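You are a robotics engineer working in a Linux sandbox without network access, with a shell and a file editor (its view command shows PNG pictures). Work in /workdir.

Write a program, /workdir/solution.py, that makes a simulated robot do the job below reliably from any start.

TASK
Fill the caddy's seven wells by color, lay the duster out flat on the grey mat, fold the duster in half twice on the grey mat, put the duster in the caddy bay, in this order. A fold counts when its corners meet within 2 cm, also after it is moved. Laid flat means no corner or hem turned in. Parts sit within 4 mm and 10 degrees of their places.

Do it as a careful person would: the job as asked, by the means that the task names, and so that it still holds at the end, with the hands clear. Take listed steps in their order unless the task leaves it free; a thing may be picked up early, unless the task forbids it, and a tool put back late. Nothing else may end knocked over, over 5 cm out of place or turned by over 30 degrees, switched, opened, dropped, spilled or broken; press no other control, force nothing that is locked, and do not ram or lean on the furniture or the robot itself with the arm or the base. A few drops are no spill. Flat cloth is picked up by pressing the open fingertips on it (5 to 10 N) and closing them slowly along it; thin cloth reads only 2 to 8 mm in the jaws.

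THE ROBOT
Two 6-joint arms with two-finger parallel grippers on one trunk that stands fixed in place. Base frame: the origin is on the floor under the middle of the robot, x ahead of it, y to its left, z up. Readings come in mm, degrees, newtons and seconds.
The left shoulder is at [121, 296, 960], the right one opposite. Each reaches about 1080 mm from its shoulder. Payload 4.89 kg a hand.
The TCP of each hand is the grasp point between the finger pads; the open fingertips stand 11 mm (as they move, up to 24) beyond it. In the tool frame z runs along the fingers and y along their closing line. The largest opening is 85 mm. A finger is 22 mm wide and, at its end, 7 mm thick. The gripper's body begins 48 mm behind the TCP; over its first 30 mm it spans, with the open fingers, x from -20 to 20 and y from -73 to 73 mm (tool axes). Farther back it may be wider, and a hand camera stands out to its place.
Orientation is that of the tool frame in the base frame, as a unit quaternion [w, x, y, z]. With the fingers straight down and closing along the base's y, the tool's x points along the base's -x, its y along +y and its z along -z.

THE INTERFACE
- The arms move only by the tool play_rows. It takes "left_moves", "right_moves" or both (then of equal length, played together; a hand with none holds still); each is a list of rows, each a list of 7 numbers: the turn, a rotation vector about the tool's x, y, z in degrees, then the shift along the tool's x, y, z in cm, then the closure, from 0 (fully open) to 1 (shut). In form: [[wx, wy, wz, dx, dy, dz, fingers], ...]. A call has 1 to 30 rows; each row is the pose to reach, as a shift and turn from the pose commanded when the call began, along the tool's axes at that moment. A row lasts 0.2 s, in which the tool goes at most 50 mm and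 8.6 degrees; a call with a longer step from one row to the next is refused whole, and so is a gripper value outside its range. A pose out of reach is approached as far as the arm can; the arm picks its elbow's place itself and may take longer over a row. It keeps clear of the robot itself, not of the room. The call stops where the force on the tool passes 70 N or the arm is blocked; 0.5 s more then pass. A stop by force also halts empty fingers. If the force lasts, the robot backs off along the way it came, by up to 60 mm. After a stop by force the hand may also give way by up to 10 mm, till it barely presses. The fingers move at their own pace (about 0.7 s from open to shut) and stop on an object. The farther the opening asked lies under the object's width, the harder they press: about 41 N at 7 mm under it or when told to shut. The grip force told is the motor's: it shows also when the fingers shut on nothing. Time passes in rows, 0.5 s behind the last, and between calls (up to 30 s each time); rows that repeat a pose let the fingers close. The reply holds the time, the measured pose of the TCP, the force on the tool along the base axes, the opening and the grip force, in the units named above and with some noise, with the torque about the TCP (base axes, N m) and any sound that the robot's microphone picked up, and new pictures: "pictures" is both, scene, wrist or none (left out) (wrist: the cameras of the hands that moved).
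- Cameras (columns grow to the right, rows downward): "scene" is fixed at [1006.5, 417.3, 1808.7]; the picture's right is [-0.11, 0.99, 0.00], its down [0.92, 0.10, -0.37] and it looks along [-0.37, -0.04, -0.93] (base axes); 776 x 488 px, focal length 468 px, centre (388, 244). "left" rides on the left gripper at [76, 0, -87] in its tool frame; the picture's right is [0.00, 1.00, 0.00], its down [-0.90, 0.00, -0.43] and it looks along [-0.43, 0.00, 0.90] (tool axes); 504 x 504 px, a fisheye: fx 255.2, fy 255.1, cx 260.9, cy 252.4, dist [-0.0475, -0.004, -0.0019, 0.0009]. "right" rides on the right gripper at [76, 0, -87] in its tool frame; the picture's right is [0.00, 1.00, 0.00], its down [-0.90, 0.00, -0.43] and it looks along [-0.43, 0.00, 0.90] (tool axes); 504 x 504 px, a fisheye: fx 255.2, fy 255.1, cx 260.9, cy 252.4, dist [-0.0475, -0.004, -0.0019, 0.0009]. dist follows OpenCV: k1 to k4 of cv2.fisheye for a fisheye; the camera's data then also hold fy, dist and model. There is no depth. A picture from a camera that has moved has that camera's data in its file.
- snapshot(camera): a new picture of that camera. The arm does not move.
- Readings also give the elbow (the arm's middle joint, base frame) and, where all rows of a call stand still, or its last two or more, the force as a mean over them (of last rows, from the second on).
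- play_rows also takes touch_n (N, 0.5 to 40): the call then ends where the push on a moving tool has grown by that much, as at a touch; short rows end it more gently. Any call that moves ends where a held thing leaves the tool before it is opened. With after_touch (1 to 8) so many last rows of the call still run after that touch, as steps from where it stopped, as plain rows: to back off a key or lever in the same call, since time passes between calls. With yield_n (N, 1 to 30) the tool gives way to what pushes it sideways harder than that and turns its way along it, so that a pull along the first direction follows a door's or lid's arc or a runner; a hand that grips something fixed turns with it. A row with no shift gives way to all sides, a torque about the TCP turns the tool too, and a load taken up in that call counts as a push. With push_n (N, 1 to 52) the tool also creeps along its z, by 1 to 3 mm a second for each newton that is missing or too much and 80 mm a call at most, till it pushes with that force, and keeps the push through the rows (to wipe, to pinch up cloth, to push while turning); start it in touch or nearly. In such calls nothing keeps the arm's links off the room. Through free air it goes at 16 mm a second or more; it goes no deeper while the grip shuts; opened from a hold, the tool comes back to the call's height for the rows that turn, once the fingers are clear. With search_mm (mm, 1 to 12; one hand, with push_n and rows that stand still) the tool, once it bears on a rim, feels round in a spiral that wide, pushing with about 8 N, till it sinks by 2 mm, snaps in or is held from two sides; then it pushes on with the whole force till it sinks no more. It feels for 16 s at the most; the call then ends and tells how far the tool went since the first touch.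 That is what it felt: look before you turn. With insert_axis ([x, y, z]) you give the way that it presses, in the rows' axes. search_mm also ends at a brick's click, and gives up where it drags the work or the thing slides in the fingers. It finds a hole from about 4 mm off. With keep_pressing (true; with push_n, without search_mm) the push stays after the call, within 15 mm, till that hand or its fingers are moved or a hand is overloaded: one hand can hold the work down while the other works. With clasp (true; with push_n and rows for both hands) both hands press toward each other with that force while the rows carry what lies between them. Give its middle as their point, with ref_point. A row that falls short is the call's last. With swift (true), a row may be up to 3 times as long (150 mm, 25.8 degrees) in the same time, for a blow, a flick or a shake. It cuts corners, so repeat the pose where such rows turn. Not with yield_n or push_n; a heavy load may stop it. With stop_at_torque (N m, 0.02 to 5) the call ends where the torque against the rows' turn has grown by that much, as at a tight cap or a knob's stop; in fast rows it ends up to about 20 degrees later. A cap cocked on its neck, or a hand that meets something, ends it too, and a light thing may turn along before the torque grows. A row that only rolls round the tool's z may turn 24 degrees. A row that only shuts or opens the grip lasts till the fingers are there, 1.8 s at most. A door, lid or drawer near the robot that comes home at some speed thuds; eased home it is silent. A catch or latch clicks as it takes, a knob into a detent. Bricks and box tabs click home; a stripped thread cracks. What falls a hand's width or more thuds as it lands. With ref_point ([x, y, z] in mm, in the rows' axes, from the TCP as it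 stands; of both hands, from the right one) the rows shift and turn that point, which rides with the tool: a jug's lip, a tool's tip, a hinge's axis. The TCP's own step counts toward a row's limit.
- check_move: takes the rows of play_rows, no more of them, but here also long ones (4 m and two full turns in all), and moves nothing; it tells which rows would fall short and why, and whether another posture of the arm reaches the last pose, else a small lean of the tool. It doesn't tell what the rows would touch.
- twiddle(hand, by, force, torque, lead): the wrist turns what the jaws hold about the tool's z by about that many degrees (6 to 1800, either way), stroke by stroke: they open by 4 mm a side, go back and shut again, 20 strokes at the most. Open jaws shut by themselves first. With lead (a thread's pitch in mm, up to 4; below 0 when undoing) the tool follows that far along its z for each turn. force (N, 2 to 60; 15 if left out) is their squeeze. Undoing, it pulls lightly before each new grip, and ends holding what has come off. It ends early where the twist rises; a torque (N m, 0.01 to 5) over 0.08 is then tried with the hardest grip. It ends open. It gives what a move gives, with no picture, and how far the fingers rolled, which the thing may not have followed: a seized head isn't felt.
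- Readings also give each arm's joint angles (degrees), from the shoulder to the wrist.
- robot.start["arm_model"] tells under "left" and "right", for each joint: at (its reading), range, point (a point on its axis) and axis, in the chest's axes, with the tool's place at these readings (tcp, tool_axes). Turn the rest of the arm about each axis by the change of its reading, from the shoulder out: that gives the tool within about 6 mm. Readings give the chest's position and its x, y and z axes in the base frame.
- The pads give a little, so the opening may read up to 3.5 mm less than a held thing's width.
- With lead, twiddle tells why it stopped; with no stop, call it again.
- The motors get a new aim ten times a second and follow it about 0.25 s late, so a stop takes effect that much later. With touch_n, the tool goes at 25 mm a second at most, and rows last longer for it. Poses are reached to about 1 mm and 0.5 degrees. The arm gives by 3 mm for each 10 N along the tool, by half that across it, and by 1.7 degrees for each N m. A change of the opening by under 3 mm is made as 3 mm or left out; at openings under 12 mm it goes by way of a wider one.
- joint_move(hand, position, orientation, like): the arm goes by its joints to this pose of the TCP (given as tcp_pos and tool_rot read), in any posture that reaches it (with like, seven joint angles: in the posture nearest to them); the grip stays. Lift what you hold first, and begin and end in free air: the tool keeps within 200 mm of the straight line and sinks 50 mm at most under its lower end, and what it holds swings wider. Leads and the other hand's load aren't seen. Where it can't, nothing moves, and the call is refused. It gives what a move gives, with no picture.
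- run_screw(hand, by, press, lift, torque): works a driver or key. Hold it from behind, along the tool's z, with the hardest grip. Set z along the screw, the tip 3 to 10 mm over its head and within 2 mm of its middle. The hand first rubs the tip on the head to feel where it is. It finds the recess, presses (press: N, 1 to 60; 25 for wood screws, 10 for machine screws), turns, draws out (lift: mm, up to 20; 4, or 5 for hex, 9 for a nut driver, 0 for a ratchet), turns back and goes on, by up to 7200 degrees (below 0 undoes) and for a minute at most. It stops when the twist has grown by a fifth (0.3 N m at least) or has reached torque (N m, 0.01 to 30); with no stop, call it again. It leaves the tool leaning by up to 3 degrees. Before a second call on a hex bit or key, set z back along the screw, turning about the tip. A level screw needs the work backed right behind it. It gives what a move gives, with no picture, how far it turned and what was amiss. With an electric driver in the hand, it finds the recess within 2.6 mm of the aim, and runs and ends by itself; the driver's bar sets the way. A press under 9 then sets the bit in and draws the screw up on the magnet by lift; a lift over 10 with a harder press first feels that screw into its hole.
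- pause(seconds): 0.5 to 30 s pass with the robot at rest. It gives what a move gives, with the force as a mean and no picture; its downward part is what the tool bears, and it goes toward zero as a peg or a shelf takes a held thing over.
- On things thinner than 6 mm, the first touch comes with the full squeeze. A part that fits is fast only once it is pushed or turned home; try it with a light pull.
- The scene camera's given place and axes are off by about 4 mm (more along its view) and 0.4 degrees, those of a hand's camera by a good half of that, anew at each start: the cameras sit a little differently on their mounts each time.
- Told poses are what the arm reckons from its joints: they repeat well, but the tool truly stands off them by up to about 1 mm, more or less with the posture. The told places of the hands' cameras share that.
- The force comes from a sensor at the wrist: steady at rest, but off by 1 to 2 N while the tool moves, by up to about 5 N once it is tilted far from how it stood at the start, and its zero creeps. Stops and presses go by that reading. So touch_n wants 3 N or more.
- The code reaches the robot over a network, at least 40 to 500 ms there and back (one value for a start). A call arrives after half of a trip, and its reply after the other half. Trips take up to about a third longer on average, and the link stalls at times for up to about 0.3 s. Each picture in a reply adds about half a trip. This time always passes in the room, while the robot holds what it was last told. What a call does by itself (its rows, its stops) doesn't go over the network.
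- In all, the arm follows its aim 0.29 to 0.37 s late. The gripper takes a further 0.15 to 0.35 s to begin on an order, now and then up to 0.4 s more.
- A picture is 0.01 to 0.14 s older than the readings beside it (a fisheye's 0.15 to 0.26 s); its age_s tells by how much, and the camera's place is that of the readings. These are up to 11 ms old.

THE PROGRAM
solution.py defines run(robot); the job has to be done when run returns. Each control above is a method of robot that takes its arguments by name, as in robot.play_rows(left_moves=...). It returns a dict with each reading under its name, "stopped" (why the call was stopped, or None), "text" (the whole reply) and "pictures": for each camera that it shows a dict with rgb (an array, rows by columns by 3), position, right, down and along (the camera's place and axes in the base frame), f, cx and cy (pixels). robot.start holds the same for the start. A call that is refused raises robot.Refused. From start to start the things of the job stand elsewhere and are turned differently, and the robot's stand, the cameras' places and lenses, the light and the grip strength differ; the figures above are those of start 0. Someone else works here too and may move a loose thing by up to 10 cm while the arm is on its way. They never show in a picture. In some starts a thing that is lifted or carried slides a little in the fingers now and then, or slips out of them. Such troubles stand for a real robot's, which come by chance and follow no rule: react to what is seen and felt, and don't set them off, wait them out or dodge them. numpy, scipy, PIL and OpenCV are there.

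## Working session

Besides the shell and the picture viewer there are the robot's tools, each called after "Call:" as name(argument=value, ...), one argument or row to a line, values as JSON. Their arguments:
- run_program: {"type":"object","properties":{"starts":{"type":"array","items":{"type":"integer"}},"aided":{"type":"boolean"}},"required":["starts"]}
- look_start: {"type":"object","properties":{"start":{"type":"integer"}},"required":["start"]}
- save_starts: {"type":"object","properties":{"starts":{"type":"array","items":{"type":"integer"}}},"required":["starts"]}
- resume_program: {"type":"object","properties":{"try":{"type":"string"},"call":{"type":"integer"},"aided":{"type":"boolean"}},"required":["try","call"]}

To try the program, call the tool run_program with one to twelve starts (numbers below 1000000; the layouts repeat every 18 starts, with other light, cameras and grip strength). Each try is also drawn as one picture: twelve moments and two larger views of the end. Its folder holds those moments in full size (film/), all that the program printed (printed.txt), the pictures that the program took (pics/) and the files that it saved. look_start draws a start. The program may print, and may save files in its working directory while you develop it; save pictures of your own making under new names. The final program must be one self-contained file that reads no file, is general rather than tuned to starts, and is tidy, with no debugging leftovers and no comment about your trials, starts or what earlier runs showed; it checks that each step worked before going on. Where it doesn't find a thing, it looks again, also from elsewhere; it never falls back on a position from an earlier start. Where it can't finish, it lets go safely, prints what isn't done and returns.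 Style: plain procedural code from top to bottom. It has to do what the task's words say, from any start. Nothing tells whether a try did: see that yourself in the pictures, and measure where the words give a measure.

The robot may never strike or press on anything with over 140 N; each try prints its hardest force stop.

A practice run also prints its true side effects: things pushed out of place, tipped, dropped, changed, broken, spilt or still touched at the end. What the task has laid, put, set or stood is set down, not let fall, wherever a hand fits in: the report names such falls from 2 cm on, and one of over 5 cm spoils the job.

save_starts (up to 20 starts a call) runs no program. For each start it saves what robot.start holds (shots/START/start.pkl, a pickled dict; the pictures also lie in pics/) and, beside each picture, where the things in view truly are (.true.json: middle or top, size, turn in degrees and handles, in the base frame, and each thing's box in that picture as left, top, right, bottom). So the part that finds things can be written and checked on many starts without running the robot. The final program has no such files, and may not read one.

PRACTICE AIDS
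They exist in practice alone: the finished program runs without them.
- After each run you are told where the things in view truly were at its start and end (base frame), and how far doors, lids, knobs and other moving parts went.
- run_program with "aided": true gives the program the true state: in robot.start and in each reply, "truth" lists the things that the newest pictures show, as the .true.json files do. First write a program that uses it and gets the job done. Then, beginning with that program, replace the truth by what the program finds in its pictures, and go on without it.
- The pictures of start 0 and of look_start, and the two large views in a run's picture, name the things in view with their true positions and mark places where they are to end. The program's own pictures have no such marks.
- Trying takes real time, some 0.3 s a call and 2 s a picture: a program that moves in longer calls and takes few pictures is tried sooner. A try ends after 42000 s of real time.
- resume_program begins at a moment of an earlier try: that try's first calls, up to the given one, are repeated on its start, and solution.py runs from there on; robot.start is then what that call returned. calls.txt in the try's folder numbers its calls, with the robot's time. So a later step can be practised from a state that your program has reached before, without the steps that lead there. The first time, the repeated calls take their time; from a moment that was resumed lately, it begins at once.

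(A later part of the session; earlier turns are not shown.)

```bash
cd /workdir/dev; sed -n 300,580p cloth.py
```

```text
# ---------------------------------------------------------------- laying the duster flat

def drag_by_corner(ring, corners):
    """Draws the duster across the mat by one corner, which opens it out behind."""
    hand, goal = S['lead'], np.array([-110.0, -10.0] if ring[:, 0].mean() > 50.0 else [230.0, -70.0])
    ahead = unit(goal - ring.mean(0))
    for _, k, onward, back in sorted(corners, key=lambda c: c[0] - ring[c[1]] @ ahead / 40.0):
        inward = unit(onward + back)
        hem, across = sorted((onward, back), key=lambda along: -along @ ahead)
        xy, closing = ring[k] + 31.0 * hem + 13.0 * across, bearing(hem)
        trailing = closing + wrap(bearing(-ahead) - bearing(inward))
        way = [(at(xy, MAT_TOP), closing), (at(xy + 25.0 * ahead, MAT_TOP + 60.0), closing), (at(xy + 0.35 * (goal - xy), MAT_TOP + 70.0), trailing)]
        way += [(at(goal - short * ahead, MAT_TOP + z), trailing) for short, z in ((30.0, 65.0), (-5.0, 35.0), (0.0, 18.0))]
        tracks = plan_ways({hand: way})
        if tracks:
            log('drag', ring[k], closing) #DBG
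            if pinch_corners(tracks, {hand: (ring[k], inward)}, 45.0):
                follow(tracks, 1)
            let_go([hand], 45.0)
            return


def plan_lay(ring, a, b):
    """Tracks that hang the duster from two corners and lay it out on the mat, the corners by hand, and the way that it is drawn.
    It is drawn over itself, so that the held hem comes to lie on top, where it can be ironed out."""
    yaw, centre = (-80.0, np.array([14.0, -30.0])) if S['oblique'] else (0.0, np.array([0.0, -42.0]))
    ends = [(ring[a[1]], a[2], heading(bearing(a[2]) + 90.0)), (ring[b[1]], b[3], heading(bearing(b[3]) - 90.0))]
    order = 1 if (ends[1][0] - ends[0][0]) @ heading(yaw) > 0.0 else -1
    ends, ahead = ends[::order], heading(yaw + 90.0 * order)
    end = centre + (SIDE / 2 - 55.0) * ahead
    grips = {hand: (corner + 16.0 * along + 30.0 * inward, bearing(inward)) for hand, (corner, along, inward) in zip(HANDS, ends)}
    held = {hand: (corner, unit(along + inward)) for hand, (corner, along, inward) in zip(HANDS, ends)}
    for run_up in (270.0, 240.0, 210.0):
        route = swung(grips, 290.0, end - run_up * ahead, yaw)
        stops = (run_up, 290.0), (run_up - 25.0, 240.0), (80.0, 80.0), (10.0, 25.0), (0.0, 12.0)
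        tracks = plan_ways(bar_ways(grips, route + [(end - back * ahead, z, route[-1][2], SIDE - 36.0) for back, z in stops]))
        if tracks:
            break
    return tracks, held, ahead


def lay_hem_down(tracks, ahead):
    """Lets the held hem go, tips it forward and irons it out at both corners."""
    ends = {hand: fingertips(hand)[:2] for hand in HANDS}
    together(({hand: (pose(hand)[0] + at(18.0 * ahead, -5.0), None, 40.0) for hand in HANDS}, 5),
             (shifted(HANDS, at(28.0 * ahead, -5.0)), 3), (shifted(HANDS, at(28.0 * ahead, 35.0)), 2))
    rotation = {hand: reaching(hand, at(ends[hand] + 20.0 * ahead, MAT_TOP), tracks[hand][-1][1])[1] for hand in HANDS}
    for back in (55.0, 25.0):
        iron({hand: (ends[hand] - back * ahead, ahead, rotation[hand]) for hand in HANDS})
    rise_clear(HANDS)
    for hand in HANDS:
        park(hand, 35.0 * (S['oblique'] and hand == 'left'))


def hem_flaw(ring, a, b):
    """How unlike one whole hem the outline is between two corners. A short one must have a notch, where a pleat ends."""
    chord, hem = ring[b[1]] - ring[a[1]], stretch(ring, a[1], b[1])
    slack, aside = SIDE - np.linalg.norm(chord), cross(hem - hem[0], unit(chord))
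    hull = cv2.convexHull(np.float32([*hem, hem.mean(0) + 200.0 * heading(bearing(chord) + 90.0)]))
    notch = max(cv2.pointPolygonTest(hull, tuple(point), True) for point in hem[::3])
    return a[0] + b[0] + max(slack / np.interp(notch, [4.0, 9.0], [20.0, 100.0]), -slack / 4.0 - 2.0) + aside.max() / 20.0 + 9.0 * (slack > 175.0)


def lay_by_hem(ring, corners):
    """Hangs the duster from the two likeliest ends of a hem and lays it on the mat; False if no such hem is in reach."""
    pairs = sorted(((hem_flaw(ring, a, b), a, b) for a, b in itertools.permutations(corners, 2)), key=lambda pair: pair[0])
    for flaw, a, b in pairs:
        tracks, held, ahead = plan_lay(ring, a, b) if flaw < 13.0 else (None, None, None)
        if tracks:
            log('lay', round(flaw, 1), ring[a[1]].round(), ring[b[1]].round(), ahead.round()) #DBG
            if pinch_corners(tracks, held, 40.0) and follow(tracks, 1, 6):
                together(({hand: reaching(hand, *track[6])[:2] for hand, track in tracks.items()}, 8), touch_n=7.0)
                log('  taut', dist(fingertips('left'), fingertips('right')).round(), width('left'), width('right')) #DBG
                if follow(tracks, 7):
                    lay_hem_down(tracks, ahead)
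                    return True
            let_go(HANDS, 45.0)
            return True
    return False


def on_mat(points):
    return bool((abs(points) < MAT_HALF - 2.0).all())


def corner_lack(ring):
    """The corners that an outline's sides make, and how far it stays from each."""
    quad = four_corners(ring)
    return quad, np.array([dist(ring, corner).min() for corner in quad])


def lies_flat(ring):
    if share(ring) < 0.88:
        return False
    quad, lack = corner_lack(ring)
    sides = dist(quad, np.roll(quad, -1, 0))
    dent = max(cv2.pointPolygonTest(np.float32(quad), tuple(point), True) for point in ring[::5])
    log('flat?', round(share(ring), 3), sides.round(), np.round(lack, 1), round(dent, 1)) #DBG
    return share(ring) > 0.945 and sides.min() > SIDE - 13.0 and max(lack) < 7.0 and dent < 7.0 and on_mat(ring)


def lay_flat():
    """Drags, hangs and irons the duster till it lies flat on the mat; tells its outline."""
    chance = np.random.default_rng(int(S['now']['clock']))
    for attempt in range(V.get('tries', 12)):
        ring = survey()
        if lies_flat(ring):
            return ring
        corners = [(flaw + min(attempt / 4, 2.0) * chance.random(), *rest) for flaw, *rest in likely_corners(ring)]
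        if share(ring) < 0.42 or not lay_by_hem(ring, corners):
            drag_by_corner(ring, corners)
    raise Trouble('the duster does not lie flat')


# ---------------------------------------------------------------- folding and stowing

def midline(ring, yaw):
    """The middles of the two opposite sides of an outline that lie along `yaw`, in that order."""
    quad = four_corners(ring)
    middles = (quad + np.roll(quad, -1, 0)) / 2
    k = np.argmin(middles @ heading(yaw))
    return middles[k], middles[k - 2]


def plan_fold(grips, end, yaw, ahead, leans=(None,)):
    """Tracks that lift the cloth by its middle line till both halves hang, trail them along `ahead`,
    and lay that line down along `yaw` at about `end`."""
    for askew, lean in itertools.product((0.0, -6.0, 6.0, -12.0, 12.0), leans):
        onward = heading(ahead + askew)
        route = swung(grips, 165.0, end - 215.0 * onward, yaw + askew)
        route += [(end - back * onward, z, *route[-1][2:]) for back, z in ((210.0, 124.0), (105.0, 93.0), (20.0, 22.0), (0.0, 12.0))]
        tracks = plan_ways(bar_ways(grips, route), lean)
        if tracks:
            log('  plan', askew, lean) #DBG
            return tracks
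    return None


def measured_midline(ring, yaw, z):
    """The midline along `yaw` after a close look; None if the duster is no longer what it was."""
    a, b = midline(ring, yaw)
    close = S['ring'] = measure((a + b) / 2, bearing(b - a), z)
    if close is not None: log('close', (dist(four_corners(close), np.roll(four_corners(close), -1, 0))).round(1)) #DBG
    return midline(close, bearing(b - a)) if close is not None and abs(share(close) - share(ring)) < 0.08 else None


def fold_once(ring):
    """Lifts the flat duster by the middles of two opposite hems and lays it down doubled, its crease toward the robot."""
    line = measured_midline(ring, -90.0 * S['oblique'], MAT_TOP + 2.0)
    if line is None:
        return
    log('fold 1', *line); dbg_cloth('flat') #DBG
    along = unit(line[1] - line[0])
    grips = {hand: (end + inside * along, bearing(along) + 90.0) for hand, end, inside in zip(HANDS, line, (25.0, -25.0))}
    tracks = plan_fold(grips, np.array([0.0, -176.0]), -8.0, -98.0)
    if tracks:
        grips = {hand: (grips[hand][0], reaching(hand, *tracks[hand][0])[1]) for hand in HANDS}
        for hand, (xy, R) in grips.items():
            travel(hand, tip_pose(at(xy, MAT_TOP + 70.0), R), R, 43.0)
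        press(grips, 43.0)
        if gather(HANDS):
            follow(tracks, 1)
        let_go(HANDS)


def slide_top(hand, xy, shift, R):
    """Slides the upper half of the doubled duster over the lower one."""
    travel(hand, tip_pose(at(xy, MAT_TOP + 55.0), R, 85.0), R, 85.0)
    press({hand: (xy, R)}, 85.0, 5.0)
    log('  slide from', force(hand), (fingertips(hand) - MAT_TOP * UP).round(1), pose(hand)[1][2], S['now']['stopped'], S['now'][hand + '_joint angles']) #DBG
    move(hand, (pose(hand)[0] + at(shift, 0.0), None, None, 7), (None, None, None, 2), push_n=5.0)
    log('  slide to', force(hand), (fingertips(hand) - MAT_TOP * UP).round(1), pose(hand)[1][2], S['now']['stopped']) #DBG
    move(hand, (pose(hand)[0] + 8.0 * UP, None, None, 2), (pose(hand)[0] + 55.0 * UP,))


def raise_ruck(crease, hem):
    """Makes both halves of the doubled duster stand in one ruck along its midline. Fingertips gather only the layer
    that they bear on, so the upper half is slid back while they gather the lower one."""
    outward = unit(hem - crease)
    spots = crease + 42.0 * outward, hem - 3.0 * outward
    for hand in sorted(HANDS, key=lambda h: h != S['lead']):
        tracks = plan_ways({hand: [(at(xy, MAT_TOP), bearing(outward) + 90.0) for xy in (spots[0], spots[0] - 24.0 * outward, spots[1])]})
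        if tracks:
            break
    else:
        return
    R, _, Q = (reaching(hand, *stop)[1] for stop in tracks[hand])
    slide_top(hand, spots[0], -V.get('slide', 23.0) * outward, R)
    dbg_diff('slid', hand) #DBG
    travel(hand, tip_pose(at(spots[1], MAT_TOP + 55.0), Q, 50.0), Q, 50.0)
    press({hand: (spots[1], Q)}, 50.0)
    gather([hand])
    move(hand, (pose(hand)[0] + 25.0 * UP,), (pose(hand)[0] + 4.0 * UP,), speed=60.0)
    move(hand, (None, None, 50.0, 3), (None, None, None, 2), (pose(hand)[0] + 55.0 * UP,))
    dbg_diff('rucked', hand) #DBG
    slide_top(hand, spots[0] + 3.0 * outward, V.get('slide', 23.0) * outward, R)
    dbg_diff('back', hand) #DBG
    park(hand)


def fold_again(ring):
    """Takes the doubled duster by a ruck along its midline, hangs it from there and lays it down in four."""
    line = measured_midline(ring, 82.0, MAT_TOP + 4.0)
    if line is None:
        return
    log('ruck', *line) #DBG
    raise_ruck(*line)
    line = measured_midline(ring, 82.0, MAT_TOP + 4.0)
    if line is None:
        return
    log('fold 2', *line) #DBG
    far, near = sorted(HANDS, key=lambda hand: hand != S['lead'])
    outward = unit(line[1] - line[0])
    grips = {hand: (line[1] - inside * outward, bearing(outward) - 90.0) for hand, inside in ((far, 20.0), (near, 122.0))}
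    leans = [{near: a, far: -b} for a, b in ((14.0, 8.0), (20.0, 12.0), (26.0, 14.0))]
    tracks = plan_fold(grips, np.array([140.0, -112.0]), 90.0 if far == 'right' else -90.0, 0.0, leans)
    if not tracks:
        return
    rotation = {hand: reaching(hand, *tracks[hand][0])[1] for hand in HANDS}
    over = lambda hand, z, opening: (tip_pose(at(grips[hand][0], MAT_TOP + z), rotation[hand], opening), rotation[hand], opening)
    travel(near, *over(near, 80.0, 60.0))
    travel(far, *over(far, 70.0, 58.0))
    for hand in (far, near):
        move(hand, *[over(hand, 4.5, opening) for opening in (58.0, 38.0, 19.0, 0.0)], (None, None, None, 1), speed=80.0)
        dbg_diff('taken', hand) #DBG
        if width(hand) < FOUR_LAYERS:
            break
        if hand == far:
            move(hand, over(hand, 45.0, 0.0), over(hand, 14.0, 0.0), speed=80.0)
    else:
        if follow(tracks, 1, 6):
            dbg_cloth('hanging', near) #DBG
            follow(tracks, 6)
    let_go(HANDS)


def lies_folded(ring, long_side, slack):
    """Whether an outline is that of the duster folded with its layers on one another: a layer that is off sticks out."""
    if abs(share(ring) * 2.0 * SIDE / long_side - 1.0) > 0.2:
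        return False
    quad, lack = corner_lack(ring)
    excess = np.sort(dist(quad, np.roll(quad, -1, 0))) - [SIDE / 2, SIDE / 2, long_side, long_side]
    dent = max(abs(cv2.pointPolygonTest(np.float32(quad), tuple(point), True)) for point in ring[::5])
    log('folded?', round(share(ring), 3), excess.round(1), lack.round(1), round(dent, 1)) #DBG
    return abs(excess).max() < slack and lack.max() < slack and dent < slack


def stow(ring):
    """Takes the folded duster by the middle of its last fold and draws it over the wall into the bay."""
    hand = S['lead']
    line = measured_midline(ring, 90.0, MAT_TOP + 6.0)
    if line is None:
        return
    closing = bearing(line[1] - line[0]) - 90.0
    outward, bay, yaw = heading(closing), on_caddy(BAY), closing + (S['caddy'][1] - closing + 45.0) % 90.0 - 45.0
    quad = four_corners(S['ring'])
    k = np.argmax((quad + np.roll(quad, -1, 0)) @ outward)
    fold, closing = (quad[k] + quad[k - 3]) / 2, bearing(quad[k - 3] - quad[k]) - 90.0
    outward = heading(closing)
    pin, ahead = fold - 30.0 * outward, heading(yaw)
    way = [(at(pin, MAT_TOP), closing), (at(pin + 5.0 * outward, MAT_TOP + 45.0), closing), (at(pin + 50.0 * outward, MAT_TOP + 100.0), closing)]
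    way += [(at(bay + step * ahead, WELL_FLOOR + z), yaw) for step, z in ((-170.0, 96.0), (-10.0, 96.0), (45.0, 50.0), (58.0, 22.0), (56.0, 12.0))]
    tracks = plan_ways({hand: way})
    log('stow', quad.round().tolist(), bay, yaw, bool(tracks)); dbg_cloth('packet') #DBG
    if not tracks:
        return
    R = turn(np.cross(UP, at(outward, 0.0)), 4.0) @ reaching(hand, *tracks[hand][0])[1]
    centred = lambda opening: pin + opening / 2 * outward
    travel(hand, tip_pose(at(centred(52.0), MAT_TOP + 70.0), R), R, 52.0)
    press({hand: (centred(52.0), R)}, 52.0, 7.0)
    z = pose(hand)[0][2]
    move(hand, *[(at(tip_pose(at(centred(w), z), R, w), z), R, w, 2) for w in np.linspace(46.0, 0.0, 9)], (None, None, 0.0, 2), push_n=7.0)
    move(hand, (None, None, 0.0, 3), push_n=7.0)
    dbg_cloth('scooped', hand) #DBG
    if width(hand) > FOUR_LAYERS:
        follow(tracks, 1, speed=100.0)
    let_go([hand], 26.0)
```

```bash
cd /workdir/dev; cat parts.py
```

```text
# ---------------------------------------------------------------- the caddy

POT, STICK = 19.5, 9.5                     # radii
PART_HEIGHT = {POT: 52.0, STICK: 50.0}
DECK, RIM, WELL_FLOOR = 740.0, 745.0, 726.0
WELLS = [(POT, np.array([x, 41.0])) for x in (-68.0, 0.0, 68.0)] + [(STICK, np.array([x, -23.0])) for x in (-75.0, -25.0, 25.0, 75.0)]
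LABEL_GAP = {POT: 32.3, STICK: 23.0}       # from a well toward the bay
DECK_HALF = np.array([99.0, 68.0])
BAY = np.array([0.0, -154.0])              # places on the caddy are told from the middle of its deck
LIFT = 64.0                                # carries a part over the others


def on_caddy(spot):
    centre, yaw = S['caddy']
    return centre + spot @ axes(yaw)


def over_caddy(places, spare=0.0):
    centre, yaw = S['caddy']
    local = (places - centre) @ axes(yaw).T
    return (abs(local[..., 0]) < DECK_HALF[0] + spare) & (local[..., 1] < DECK_HALF[1] + spare) & (local[..., 1] > BAY[1] - DECK_HALF[0] - spare)


def near_wells(spare):
    grid = plan_grid((0, 0), DECK_HALF, 2.5)
    return np.any([dist(grid, spot) < radius + spare for radius, spot in WELLS], axis=0)


def find_caddy(pic, centre, half):
    """Score, middle and turn of the deck: by its empty wells at first, later by its labels and grain."""
    grid = plan_grid(centre, half, 2.5)
    pattern = S.get('deck', contrast(np.where(near_wells(0.5), 25.0, 120.0)[..., None], 5.0))
    field = contrast(colours(pic, grid, DECK), 5.0)
    yaw = best_match(field, grid, pattern, np.arange(0, 360, 5))[2]
    return best_match(field, grid, pattern, yaw + np.arange(-4, 5))


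def sight_caddy(hand):
    """Finds the caddy with the hand's camera, looking round its last known place."""
    for shift in [(0.0, 0.0), (-60.0, 0.0), (0.0, 80.0), (0.0, -80.0), (-160.0, 0.0)]:
        spot = S['caddy'][0] + shift
        pic = look_from(hand, spot, 1000.0)
        score, centre, yaw = find_caddy(without_hand(pic), spot, (240.0, 240.0))
        log('sight_caddy', round(score, 2), centre, yaw) #DBG
        if score > 0.4:
            S['caddy'] = centre, yaw
            if dist(centre, spot) < 75.0:
                return pic
    raise Trouble('the caddy is not to be seen')


def read_caddy(hand):
    """Measures the empty deck, corrects the camera's place along its view by the deck's size, and reads the labels' colours."""
    for attempt in range(6):
        pic = sight_caddy(hand)
        rings = [fit_ring(pic, on_caddy(spot), DECK, radius + 0.5, 5.0) for radius, spot in WELLS]
        good = [(ring[0], spot) for ring, (_, spot) in zip(rings, WELLS) if ring[2] > 0.65]
        if len(good) < 4:
            S['caddy'] = S['caddy'][0] + 30.0 * heading(120.0 * attempt), S['caddy'][1]
            continue
        seen, drawn = (np.array([complex(*g[k]) for g in good]) for k in (0, 1))
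        scale, shift = np.polyfit(drawn, seen, 1)
        S['caddy'] = centre, yaw = np.array([shift.real, shift.imag]), np.degrees(np.angle(scale))
        too_high = (pic['position'][2] - DECK) * (1.0 - 1.0 / abs(scale))
        S['lens_shift'][hand][2] -= too_high / pic['along'][2]
        log('read_caddy', len(good), centre, round(yaw, 2), round(too_high, 1)) #DBG
        if abs(too_high) < 1.0:
            break
    else:
        raise Trouble('the wells are not to be made out')
    S['deck'] = contrast(colours(pic, plan_grid(centre, DECK_HALF, 2.5, yaw), DECK), 5.0) * ~near_wells(7.0)
    borders = plan_grid((0, 0), (18.0, 6.5), 0.5)[[0, 1, -2, -1]]
    S['labels'] = [tone(np.nanmedian(colours(pic, on_caddy(spot - [0.0, LABEL_GAP[radius]] + borders), DECK), axis=(0, 1))) for radius, spot in WELLS]
    log('labels', (np.exp(S['labels']) - 25).round().astype(int).tolist()) #DBG


def label_gap(tones, k):
    return 1.5 * np.percentile(colour_gap(tones, S['labels'][k], 0.17), 35)


def matches(tones, k, allowance):
    """Whether some tones are those of well k's label rather than of another well of its size."""
    gaps = [label_gap(tones, j) if well[0] == WELLS[k][0] else np.inf for j, well in enumerate(WELLS)]
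    log('  colour', k, np.round(gaps, 2)) #DBG
    return gaps[k] <= min(gaps) + allowance and gaps[k] < 0.6


def top_tones(pic, xy, z, radius):
    return np.nan_to_num(tone(colours(pic, plan_grid(xy, (radius / 2, radius / 2), 1.0), z)))


def unfilled_wells(hand):
    pic = sight_caddy(hand)
    return {k for k, (radius, spot) in enumerate(WELLS)
            if not matches(top_tones(pic, on_caddy(spot), WELL_FLOOR + PART_HEIGHT[radius], radius), k, 0.15)}


# ---------------------------------------------------------------- finding the parts

def outline(pic, centre, axis, radius):
    """Points just inside and just outside a part's outline, as the camera casts it on the level of its middle."""
    side = unit(np.cross(axis, [0.3, 0.5, 0.8]))
    ring = radius * heading(np.arange(0.0, 360.0, 15.0)).T @ [side, np.cross(axis, side)]
    rays = centre - pic['position'] + np.concatenate([ring + axis * PART_HEIGHT[radius] / 2, ring - axis * PART_HEIGHT[radius] / 2])
    cast = rays[:, :2] / rays[:, 2:] * (centre - pic['position'])[2] + (pic['position'] - centre)[:2]
    hull = cv2.convexHull(np.float32(cast))[:, 0]
    hull = np.vstack([hull, hull[:1]])
    run = np.r_[0.0, np.cumsum(dist(hull[1:], hull[:-1]))]
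    points = np.column_stack([np.interp(np.arange(32) / 32 * run[-1], run, c) for c in hull.T])
    outward = (np.roll(points, -1, 0) - np.roll(points, 1, 0))[:, ::-1] * [1.0, -1.0]
    outward /= np.linalg.norm(outward, axis=1, keepdims=True)
    return np.concatenate([points - 3.0 * outward, points + 2.2 * outward, 0.4 * points[::2]])


def outline_fit(pic, spots, z, axis, radius):
    """How well a part's outline follows edges of the picture at each of some close places, and the tones inside it."""
    seen = tone(colours(pic, spots[:, None] + outline(pic, at(spots.mean(0), z), axis, radius), z))
    inner, outer = seen[:, :32], seen[:, 32:64]
    along = sum(np.minimum(colour_gap(side, np.roll(side, 1, 1)), colour_gap(side, np.roll(side, -1, 1))) for side in (inner, outer))
    edges = np.nan_to_num(np.maximum(colour_gap(inner, outer) - along, 0.0))
    return np.tanh(edges / 0.12).mean(1), np.nan_to_num(np.concatenate([inner, seen[:, 64:]], 1))


def find_parts(pic, centre, half, radius, lying, before=None):
    """Likely parts of one size in a stretch of the bench: fit, place, tones and the bearing of a lying one.
    What looks the same in an earlier picture counts for less."""
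    z = TABLE + (radius if lying else PART_HEIGHT[radius] / 2)
    axis = lambda yaw: at(heading(yaw), 0.0) if lying else UP
    found = []
    for tile in plan_grid(centre, half, 39.0).reshape(-1, 2):
        spots = plan_grid(tile, (18.0, 18.0), 3.0).reshape(-1, 2)
        for yaw in range(0, 180, 15) if lying else [0]:
            fit = outline_fit(pic, spots, z, axis(yaw), radius)[0]
            found.append((fit.max(), spots[fit.argmax()], yaw))
    parts = []
    for rough, spot, yaw in sorted(found, key=lambda f: -f[0]):
        if rough > 0.4 and (spot < WALLS - radius + 8.0).all() and all(dist(spot, part[1]) > 1.5 * radius for part in parts):
            spots = plan_grid(spot, (4.0, 4.0), 1.0).reshape(-1, 2)
            fits = [(*outline_fit(pic, spots, z, axis(a), radius), a) for a in (yaw + np.arange(-10, 11, 2.5) if lying else [0])]
            fit, own, yaw = max(fits, key=lambda f: f[0].max())
            best = fit.argmax()
            stale = before is not None and np.median(abs(outline_fit(before, spots, z, axis(yaw), radius)[1] - own)[best].max(1)) < 0.1
            parts.append((float(fit[best]) - 0.4 * stale, spots[best], own[best], yaw))
    return parts


def place_parts(pic, spot, wanted, before, duds):
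    """The likeliest place of each wanted part in a picture of the bench, and whether it has fallen over."""
    taken = [on_caddy(well) for k, (_, well) in enumerate(WELLS) if k not in wanted]
    seen = []
    for radius in {WELLS[k][0] for k in wanted}:
        seen += [(radius, False, *part) for part in find_parts(pic, spot, (280.0, 240.0), radius, False) if not over_caddy(part[1])]
        if before:
            seen += [(radius, True, fit - 0.05 - 0.2 * over_caddy(xy), xy, own, yaw)
                     for fit, xy, own, yaw in find_parts(pic, spot, (240.0, 200.0), radius, True, before) if all(dist(xy, t) > 22.0 for t in taken)]
    cost = np.array([[label_gap(own, k) - fit if radius == WELLS[k][0] and all(j != k or dist(xy, dud) > 20.0 for j, dud in duds) else 9.0
                      for radius, _, fit, xy, own, _ in seen] + [-0.25] * len(wanted) for k in wanted])
    log('survey', len(seen), [(wanted[i], '|_'[seen[j][1]], seen[j][3].round().astype(int).tolist(), round(cost[i, j], 2), round(min([c for c, s in zip(cost[i], seen) if dist(s[3], seen[j][3]) > 30] + [0]), 2)) for i, j in zip(*linear_sum_assignment(cost)) if j < len(seen)]) #DBG
    return {wanted[i]: (seen[j][3], seen[j][1]) for i, j in zip(*linear_sum_assignment(cost)) if j < len(seen)}


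def see_part(pic, k, xy):
    """Part k from close above: its place and, if it lies on its side, its bearing. None if it isn't there."""
    radius = WELLS[k][0]
    top = TABLE + PART_HEIGHT[radius]
    spots = plan_grid(xy, (14.0, 14.0), 1.0).reshape(-1, 2)
    middle, size, clear = fit_ring(pic, spots[outline_fit(pic, spots, (TABLE + top) / 2, UP, radius)[0].argmax()], top, radius - 0.4, 2.5)
    log(' close', middle, round(size, 1), round(clear, 2)) #DBG
    stands = clear > 0.55 and abs(size - radius + 0.4) < 1.3 and matches(top_tones(pic, middle, top, radius), k, 0.05)
    if not (stands and clear > 0.75):
        for fit, place, own, yaw in sorted(find_parts(pic, xy, (0.0, 0.0), radius, True), key=lambda part: -part[0]):
            log(' lying', round(fit, 2), place, yaw) #DBG
            if fit > 0.6 + 0.2 * over_caddy(place) and matches(own, k, 0.1):
                return place, yaw
    return (middle, None) if stands else None


# ---------------------------------------------------------------- handling the parts

def holding_pose(xy, top, R):
    """The TCP's place where the pads hold an upright part just under its top."""
    return at(xy, top - 8.0) - 10.0 * R[:, 2]


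def finger_room(xy, yaw, half_width, others):
    """Least gap between the opened fingers at a part and its neighbours."""
    gap = 99.0
    for spot, size in others:
        along, across = axes(yaw) @ (spot - xy)
        gap = min(gap, np.hypot(along - np.clip(along, -24.0, 12.0), max(abs(abs(across) - half_width - 13.0) - 5.0, 0.0)) - size)
    return gap


def grip_cost(free, gap):
    return max(0.0, 20.0 - free) + 100 * (free < 0) + 3 * max(0.0, 8.0 - gap) + 50 * (gap < 1)


def plan_carry(hand, k, xy, others, tilts=(35.0, 27.0, 43.0), sides=(True, False)):
    """Headings of the tool at the part and at its well, and the tilt that it keeps between them."""
    radius, well = WELLS[k][0], on_caddy(WELLS[k][1])
    plans = []
    for tilt in tilts:
        best = {}
        for at_well, spot in enumerate((xy, well)):
            for yaw in np.arange(0.0, 360.0, 6.0):
                R = reach_rot(yaw, tilt)
                p = holding_pose(spot, TABLE + PART_HEIGHT[radius], R)
                roll = posture(hand, p, R)[1]
                free = min(margin(hand, p + shift, R) for shift in (0.0 * UP, LIFT * UP - at_well * at(3 * radius * heading(yaw), 0.0)))
                cost = abs(abs(roll) - 140.0) / 10 + grip_cost(free, 99.0 if at_well else finger_room(xy, yaw, radius, others))
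                best[at_well, roll > 0] = min(best.get((at_well, roll > 0), (np.inf, 0.0)), (cost, yaw))
        plans += [(best[0, side][0] + best[1, side][0] + abs(tilt - 35.0) / 2 + 6 * (not side), best[0, side][1], best[1, side][1], tilt) for side in sides]
    log(' plan', k, np.round(min(plans), 1)) #DBG
    return min(plans)[1:]


def holds(hand, size):
    return abs(width(hand) - size) < 5.0


def set_down(hand, p, R, opening):
    """Lowers what the hand holds till it bears, lets go and rises."""
    move(hand, (at(p, pose(hand)[0][2]), R), (p + 22.0 * UP, R), speed=120.0)
    move(hand, (p - 6.0 * UP, R, None, 8), touch_n=4.0)
    move(hand, (None, None, opening, 4))
    move(hand, (p + LIFT * UP, R), speed=110.0)


def pick_part(hand, radius, xy, R):
    """Grips the standing part under the hand and lifts it over the others."""
    p = holding_pose(xy, TABLE + PART_HEIGHT[radius], R)
    move(hand, (p + 34.0 * UP, R, 2 * radius + 16.0))
    if move(hand, (p, R), touch_n=6.0):
        move(hand, (None, None, 0.0))
        if not holds(hand, 2 * radius):
            move(hand, (None, None, width(hand) + 12.0))
    move(hand, (p + LIFT * UP, R), speed=110.0)
    return S['opening'][hand] == 0.0 and holds(hand, 2 * radius)


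def sight_well(hand, k, yaw, R):
    """Brings the held part up to well k and measures the well's middle; None if it isn't where it was."""
    radius, spot = WELLS[k]
    travel(hand, holding_pose(on_caddy(spot) - (10.0 + 2.6 * radius) * heading(yaw), TABLE + PART_HEIGHT[radius], R) + LIFT * UP, R, speed=160.0)
    if not holds(hand, 2 * radius):
        return None
    well, size, clear = fit_ring(look(hand), on_caddy(spot), DECK, radius + 0.4, 5.0)
    log(' well', well - on_caddy(spot), round(size, 2), round(clear, 2)) #DBG
    if clear < 0.65 or abs(size - radius - 0.3) > 1.0:
        return None
    S['caddy'] = well - spot @ axes(S['caddy'][1]), S['caddy'][1]
    return well


def seat_part(hand, radius, well, yaw, R):
    """Lowers the held part into a well, trying round the aim where it meets the rim."""
    for shift in [(0.0, 0.0)] + [r * heading(yaw + a) for r in (1.2, 2.4) for a in (0, 180, 60, 240, 120, 300)]:
        p = holding_pose(well + shift, TABLE + PART_HEIGHT[radius], R)
        move(hand, (at(p, pose(hand)[0][2]), R), (at(p, min(pose(hand)[0][2], p[2] + RIM - TABLE + 12.0)), R), (None, None, None, 2), speed=120.0)
        if not holds(hand, 2 * radius):
            return False
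        move(hand, (p + 2.0 * UP, R, None, 10), touch_n=4.0)
        foot = pose(hand)[0][2] - p[2] + TABLE
        log(' peck', np.round(shift, 1), round(foot, 1), width(hand)) #DBG
        if foot < RIM - 7.0 and holds(hand, 2 * radius):
            move(hand, (None, None, 2 * radius + 14.0, 3))
            move(hand, (p + LIFT * UP, R), speed=110.0)
            return True
        move(hand, (pose(hand)[0] + 6.0 * UP, R))
    move(hand, (p + LIFT * UP, R), speed=110.0)
    return False


def lying_pose(xy, level, R, opening):
    """The TCP's place with the lowest corner of the pads just above the bench under a lying part."""
    corner = finger_length(opening) * R[:, 2] - 11.0 * np.clip(2.0 * R[2, 0], -1.0, 1.0) * R[:, 0]
    return at(xy - corner[:2], level + 1.5 - finger_length(opening) * R[2, 2] + 11.0 * abs(R[2, 0]))


def grip_lying(hand, xy, R, size, spare):
    """Feels down to whatever a lying part rests on, grips the part and lifts it."""
    p = lying_pose(xy, TABLE, R, size)
    travel(hand, p + 75.0 * UP, R, size + spare)
    move(hand, (p + 50.0 * UP, R))
    move(hand, (p - 8.0 * UP, R, None, 12), touch_n=4.0)
    move(hand, (pose(hand)[0] + 3.0 * UP, R))
    move(hand, (None, None, 0.0))
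    move(hand, (pose(hand)[0] + 60.0 * UP, R), speed=100.0)
    return holds(hand, size)


def lid_end(pic, xy, yaw):
    """+1 if a lying pot's lid, which is wider than its body, points along `yaw`, else -1."""
    widths = []
    for end in (1.0, -1.0):
        grid = plan_grid(xy + 20.0 * end * heading(yaw), (2.5, POT + 5.0), 0.25, yaw)
        profile = np.nan_to_num(np.sqrt(colours(pic, grid, MAT_TOP + POT))).mean(1)
        edge = np.linalg.norm(profile[6:] - profile[:-6], axis=1)
        widths.append(len(edge) - 40 + edge[-40:].argmax() - edge[:40].argmax())
    log(' lid', np.array(widths) / 4) #DBG
    return 1.0 if widths[0] >= widths[1] else -1.0


def plan_lying_grip(hand, radius, xy, yaw, others):
    """Turn from the part's bearing, tilt and width of a grip that fits beside the neighbours: across the part or by its ends."""
    if not over_caddy(xy):
        rim = plan_grid(on_caddy(BAY * 0.6), (100.0, 160.0), 10.0, S['caddy'][1])
        others = others + [(spot, 2.0) for spot in np.concatenate([rim[0], rim[-1], rim[:, 0], rim[:, -1]]) if dist(spot, xy) < 90.0]
    grips = []
    for square in (0.0, 90.0, 180.0, 270.0):
        size = PART_HEIGHT[radius] if square % 180 else 2 * radius
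        for askew in (0.0, 12.0, -12.0, 22.0, -22.0):
            gap = finger_room(xy, yaw + square + askew, size / 2 + abs(askew) / 4, others)
            for tilt in np.arange(-24.0, 43.0, 6.0):
                R = reach_rot(yaw + square + askew, tilt)
                p = lying_pose(xy, TABLE, R, size)
                free = min(margin(hand, p, R), margin(hand, p + 75.0 * UP, R))
                grips.append((grip_cost(free, gap) + abs(tilt) / 4 + abs(askew) / 2 + size / 8, square, askew, tilt, size))
    log(' lying grip', np.round(min(grips), 1)) #DBG
    return min(grips)[1:]


def stand_up(hand, k, xy, yaw, top_end, others):
    """Takes a fallen part to the mat and stands it up there; tells its place, or None if the fingers lost it."""
    radius = WELLS[k][0]
    square, askew, tilt, size = plan_lying_grip(hand, radius, xy, yaw, others)
    if not grip_lying(hand, xy, reach_rot(yaw + square + askew, tilt), size, 14.0 + abs(askew) / 2):
        return None
    spot = np.clip(shoulder(hand)[:2], -MAT_HALF + 130.0, MAT_HALF - 130.0)
    across = bearing(spot - shoulder(hand)[:2]) - 100.0
    roll = posture(hand, *pose(hand))[1]
    turns = [(a, reach_rot(a + square, tilt)) for a in (across, across + 180.0)]
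    laid, R = min(turns, key=lambda t: abs(posture(hand, at(spot, 800.0), t[1])[1] - roll) + 999 * (margin(hand, at(spot, 800.0), t[1]) < 0))
    p = lying_pose(spot, MAT_TOP, R, size)
    travel(hand, at(p, max(pose(hand)[0][2], p[2] + 60.0)), R, speed=160.0)
    if not holds(hand, size):
        return None
    set_down(hand, p, R, size + 14.0)

    pic = look_from(hand, spot, 900.0, 85.0)
    seen = see_part(pic, k, spot)
    if seen is None or seen[1] is None:
        return None
    xy, yaw = seen
    top_end = lid_end(pic, xy, yaw) if radius == POT else top_end * np.sign(heading(yaw) @ heading(laid))
    down = yaw + 90.0 + 90.0 * top_end
    R = reach_rot(down, 45.0)
    if not grip_lying(hand, xy - 4.0 * heading(down), R, 2 * radius, 14.0):
        return None
    middle = R.T @ (at(xy, MAT_TOP + radius + 60.0) - pose(hand)[0])
    R = reach_rot(down, -45.0)
    move(hand, (at(xy, MAT_TOP + PART_HEIGHT[radius] / 2 + 45.0) - R @ middle, R, None, 14))
    if not holds(hand, 2 * radius):
        return None
    set_down(hand, at(xy, MAT_TOP + PART_HEIGHT[radius] / 2) - R @ middle, R, 2 * radius + 20.0)
    return xy


def carry_to_well(hand, k, xy, R, well_yaw, tilt):
    """Takes a standing part to its well and seats it; where that fails, the hand ends empty."""
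    radius = WELLS[k][0]
    if not pick_part(hand, radius, xy, R):
        return False
    if dbg_drop(hand, k): return False #DBG
    for _ in range(3):
        well = sight_well(hand, k, well_yaw, reach_rot(well_yaw, tilt))
        if well is not None or not holds(hand, 2 * radius):
            break
        sight_caddy(hand)
        well_yaw = plan_carry(hand, k, xy, [], [tilt], [posture(hand, *pose(hand))[1] > 0])[1]
    if well is not None and seat_part(hand, radius, well, well_yaw, reach_rot(well_yaw, tilt)):
        return True
    if holds(hand, 2 * radius):
        travel(hand, holding_pose(xy, TABLE + PART_HEIGHT[radius], R) + LIFT * UP, R, speed=160.0)
        set_down(hand, holding_pose(xy, TABLE + PART_HEIGHT[radius], R), R, 2 * radius + 16.0)
    return False


def fill_wells(hand):
    true_up(hand, look_from(hand, S['caddy'][0], 1000.0, 0.0))
    read_caddy(hand)
    wanted, places, duds, fell_from, before = set(range(len(WELLS))), {}, [], {}, None
    between = (S['caddy'][0] + [MAT_HALF[0] - 60.0, MAT_HALF[1] + 60.0]) / 2
    views = [between + shift for shift in [(0, 0), (0, 0), (0, -200), (-220, -200), (120, 40), (-200, 0), (160, -220), (0, 60)] * 2]
    view = 0
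    for _ in range(70):
        if not places:
            wanted = wanted or unfilled_wells(hand)
            if not wanted or view == len(views):
                break
            pic = without_hand(look_from(hand, views[view], 1090.0, 0.0))
            places = place_parts(pic, views[view], sorted(wanted), before, duds)
            before, view, duds = before or pic, view + 1, duds if places else []
            continue
        k = min(places, key=lambda j: dist(places[j][0], shoulder(hand)) + 999 * places[j][1] * (1 - 2 * over_caddy(places[j][0])))
        radius, xy = WELLS[k][0], places.pop(k)[0]
        others = [(spot, 25.0 if fallen else WELLS[j][0]) for j, (spot, fallen) in places.items()]
        pick_yaw, well_yaw, tilt = plan_carry(hand, k, xy, others)
        R = reach_rot(pick_yaw, tilt)
        travel(hand, holding_pose(xy, TABLE + PART_HEIGHT[radius], R) + LIFT * UP, R, 2 * radius + 36.0)
        seen = see_part(look(hand), k, xy)
        if seen is None:
            duds.append((k, xy))
            continue
        xy, lying = seen
        if lying is None:
            dbg_part(xy, R) #DBG
            fell_from[k] = xy
            if carry_to_well(hand, k, xy, R, well_yaw, tilt):
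                wanted.remove(k)
                view = 1
                continue
        else:
            stood = stand_up(hand, k, xy, lying, np.sign(heading(lying) @ (xy - fell_from.get(k, xy)) + 1e-6), others)
            if stood is not None:
                places[k] = stood, False
                dbg_parts() #DBG
                continue
        duds = [(k, xy)] if lying is not None else []
        places, view = {}, 1
        log('LOST', k, pose(hand)[0], width(hand)); dbg_parts() #DBG
    if wanted:
        raise Trouble('%d of the wells are not filled' % len(wanted))
```

```bash
cd /workdir/dev; grep -n "def plan_lay" -A22 old_cloth_5.txt; cat lc.sh; cat lib.py; sh lc.sh 103 59 'XXXX' | tail -32
```

```text
318:def plan_lay(ring, a, b):
319-    """Tracks that hang the duster from two corners and lay it out on the mat, the corners by hand, and the way that it is drawn."""
320-    yaw, centre = (-80.0, np.array([14.0, -30.0])) if S['oblique'] else (0.0, np.array([0.0, -48.0]))
321-    ahead = heading(yaw - 90.0 if S['oblique'] else yaw + 90.0)
322-    end = centre + (SIDE / 2 - 37.0) * ahead
323-    ends = [(ring[a[1]], a[2], heading(bearing(a[2]) + 90.0)), (ring[b[1]], b[3], heading(bearing(b[3]) - 90.0))]
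324-    ends.sort(key=lambda e: e[0] @ heading(yaw))
325-    grips = {hand: (corner + 16.0 * along + 15.0 * inward, bearing(inward)) for hand, (corner, along, inward) in zip(HANDS, ends)}
326-    route = swung(grips, 300.0, end - 305.0 * ahead, yaw)
327-    route += [(end - back * ahead, z, route[-1][2], SIDE - 36.0) for back, z in ((305.0, 300.0), (275.0, 250.0), (80.0, 80.0), (10.0, 25.0), (0.0, 15.0))]
328-    return plan_ways(bar_ways(grips, route)), {hand: (e[0], unit(e[1] + e[2])) for hand, e in zip(HANDS, ends)}, ahead
329-
330-
331-def hem_flaw(ring, a, b):
332-    """How unlike one whole hem the outline is between two corners. A short one must have a notch, where a pleat ends."""
333-    chord, hem = ring[b[1]] - ring[a[1]], stretch(ring, a[1], b[1])
334-    slack, aside = SIDE - np.linalg.norm(chord), cross(hem - hem[0], unit(chord))
335-    hull = cv2.convexHull(np.float32([*hem, hem.mean(0) + 200.0 * heading(bearing(chord) + 90.0)]))
336-    notch = max(cv2.pointPolygonTest(hull, tuple(point), True) for point in hem[::3])
337-    return a[0] + b[0] + max(slack / np.interp(notch, [4.0, 9.0], [20.0, 100.0]), -slack / 4.0 - 2.0) + aside.max() / 20.0 + 9.0 * (slack > 175.0)
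338-
339-
340-def lay_by_hem(ring, corners):
# lc.sh RUN start [drop]: cloth part of a log
sed -n '/WELLS/,$p' /workdir/runs/$1_start$2/log.txt | sed 's/array//g; s/out of reach, approached as far as the arm can//; s/  */ /g; s/\. / /g; s/\.\]/]/g; s/ pairs [0-9]* all [0-9]* w .*//' | grep -v "parts \[\|${3:-zzzz}" | cut -c1-150
import sys,glob,re
sys.path.insert(0,'/workdir/dev')
from util import load_start,truth,load_pic,ortho,save,grid
for _f in ('core','kin','see','parts','cloth'): exec(open('/workdir/dev/%s.py'%_f).read())
np.set_printoptions(precision=2,suppress=True,linewidth=170)
def matframe(i):
    m=[x for x in truth(i%18) if x['name']=='grey mat'][0]; c=np.array(m['top'][:2]); E=np.array([heading(m['yaw']),heading(m['yaw']+90)])
    return (lambda x,y: c+np.array([x,y])@E),(lambda p:E@(np.array(p[:2])-c)),c,m['yaw']
def pics(run,kind='wrist'):
    fs=sorted(glob.glob(run+'/pics/*.png'),key=lambda f:int(f.split('/')[-1].split('_')[0]))
    return [f for f in fs if ('scene' in f)==(kind=='scene') and not f.split('/')[-1].startswith('000')]
class Fake: pass
def fake(i,bench=True):
    r=Fake(); r.start=load_start(i%18); S.clear(); begin(r)
    if bench:
        _,_,c,yaw=matframe(i); S['origin']=at(c,0); S['bench']=turn(UP,-yaw)
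    return r
def bpic(f): return placed(load_pic(f))
def log(*a): print(*a)
np.set_printoptions(legacy='1.25')
 130 corner left [125.12 135.48] [-4.51 0.48]
 135 corner right [ 180.69 -148.64] [-1.67 -2.55]
 146 gathered [(8.3, 2.9), (8.2, 2.0)] 
 154 taut 262.0 1.6 2.0
 174 ironed [([1.0, -0.0, 5.0], 85.7), ([3.0, -0.0, 4.0], 86.4)] 
 186 ironed [([1.0, -2.0, 6.0], 85.7), ([3.0, -1.0, 6.0], 86.0)] 
 203 TRUE survey (-112,-199,8) (177,-143,1) (120,150,1) (-168,80,1) top 10.0 open 0.99
 203 flat? 0.973 [300 295 292 288] [5.8 3.9 4.1 1.3] 3.8
 213 close [298.2 293.4 290.5 288 ]
 213 fold 1 [-20.51 118.59] [ 34.72 -170.49]
 213 TRUE flat (-112,-199,8) (177,-143,1) (120,150,1) (-168,80,1) top 10.0 open 0.99
 213 plan 0.0 None
 233 gathered [(7.2, 2.0), (7.7, 2.0)] 
 256 TRUE survey (173,-77,1) (165,-70,1) (-128,-25,1) (-121,-28,1) top 14.0 open 0.51
 256 folded? 0.498 [-4.3 2.3 -2.5 7.7] [0.4 9.6 6 1.3] 5.8
 274 close [139.7 301.9 147.7 294.1]
 274 ruck [ -3.83 -189.13] [ 19.9 -47.49]
 282 slide from [-0.57 -0.99 6.5 ] [ 3.2 -146.7 0.9] [ 0 0 -1] None [-21.4, 24.3, 0.0, 137.1, 161.3, 90.1, 14.1]
 285 slide to [-0.85 -0.71 10.9 ] [ -0.8 -168.9 1.2] [-0 0 -1] None
 287 slid span01 18 span32 17 [-294 49 0] [-284 42 0] w 85.1 30.1
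 296 gathered [(35.0, 1.6)] 
 303 rucked span01 16 span32 18 [-250 54 0] [-251 53 -1] w 49.7 30.1
 309 slide from [-0.85 -1.56 8.6 ] [ 4.3 -144.5 1.1] [ 0 0 -1] None [-21.4, 24.4, 0.0, 136.7, 161.0, 90.0, 14.5]
 312 slide to [ 0.42 -0.42 3.4 ] [ 8.3 -122 1.2] [ 0 0 -1] None
 314 back span01 8 span32 17 [-250 55 0] [-263 61 0] w 85.1 30.1
 337 close [145.4 269.6 144.4 288.8]
 337 fold 2 [ -0.68 -189.05] [ 26.23 -47 ]
 337 plan 0.0 {'right': 20.0, 'left': -12.0}
 350 taken span01 7 span32 3 [-250 55 0] [-245 62 -1] w 9.5 60.5
 361 taken span01 20 span32 16 [-255 48 0] [-221 50 0] w 9.5 2.9
 377 TRUE survey (165,-73,1) (146,-66,1) (-76,-16,1) (-89,-24,1) top 25.0 open 0.45
 377 END 987.4334557056427
```

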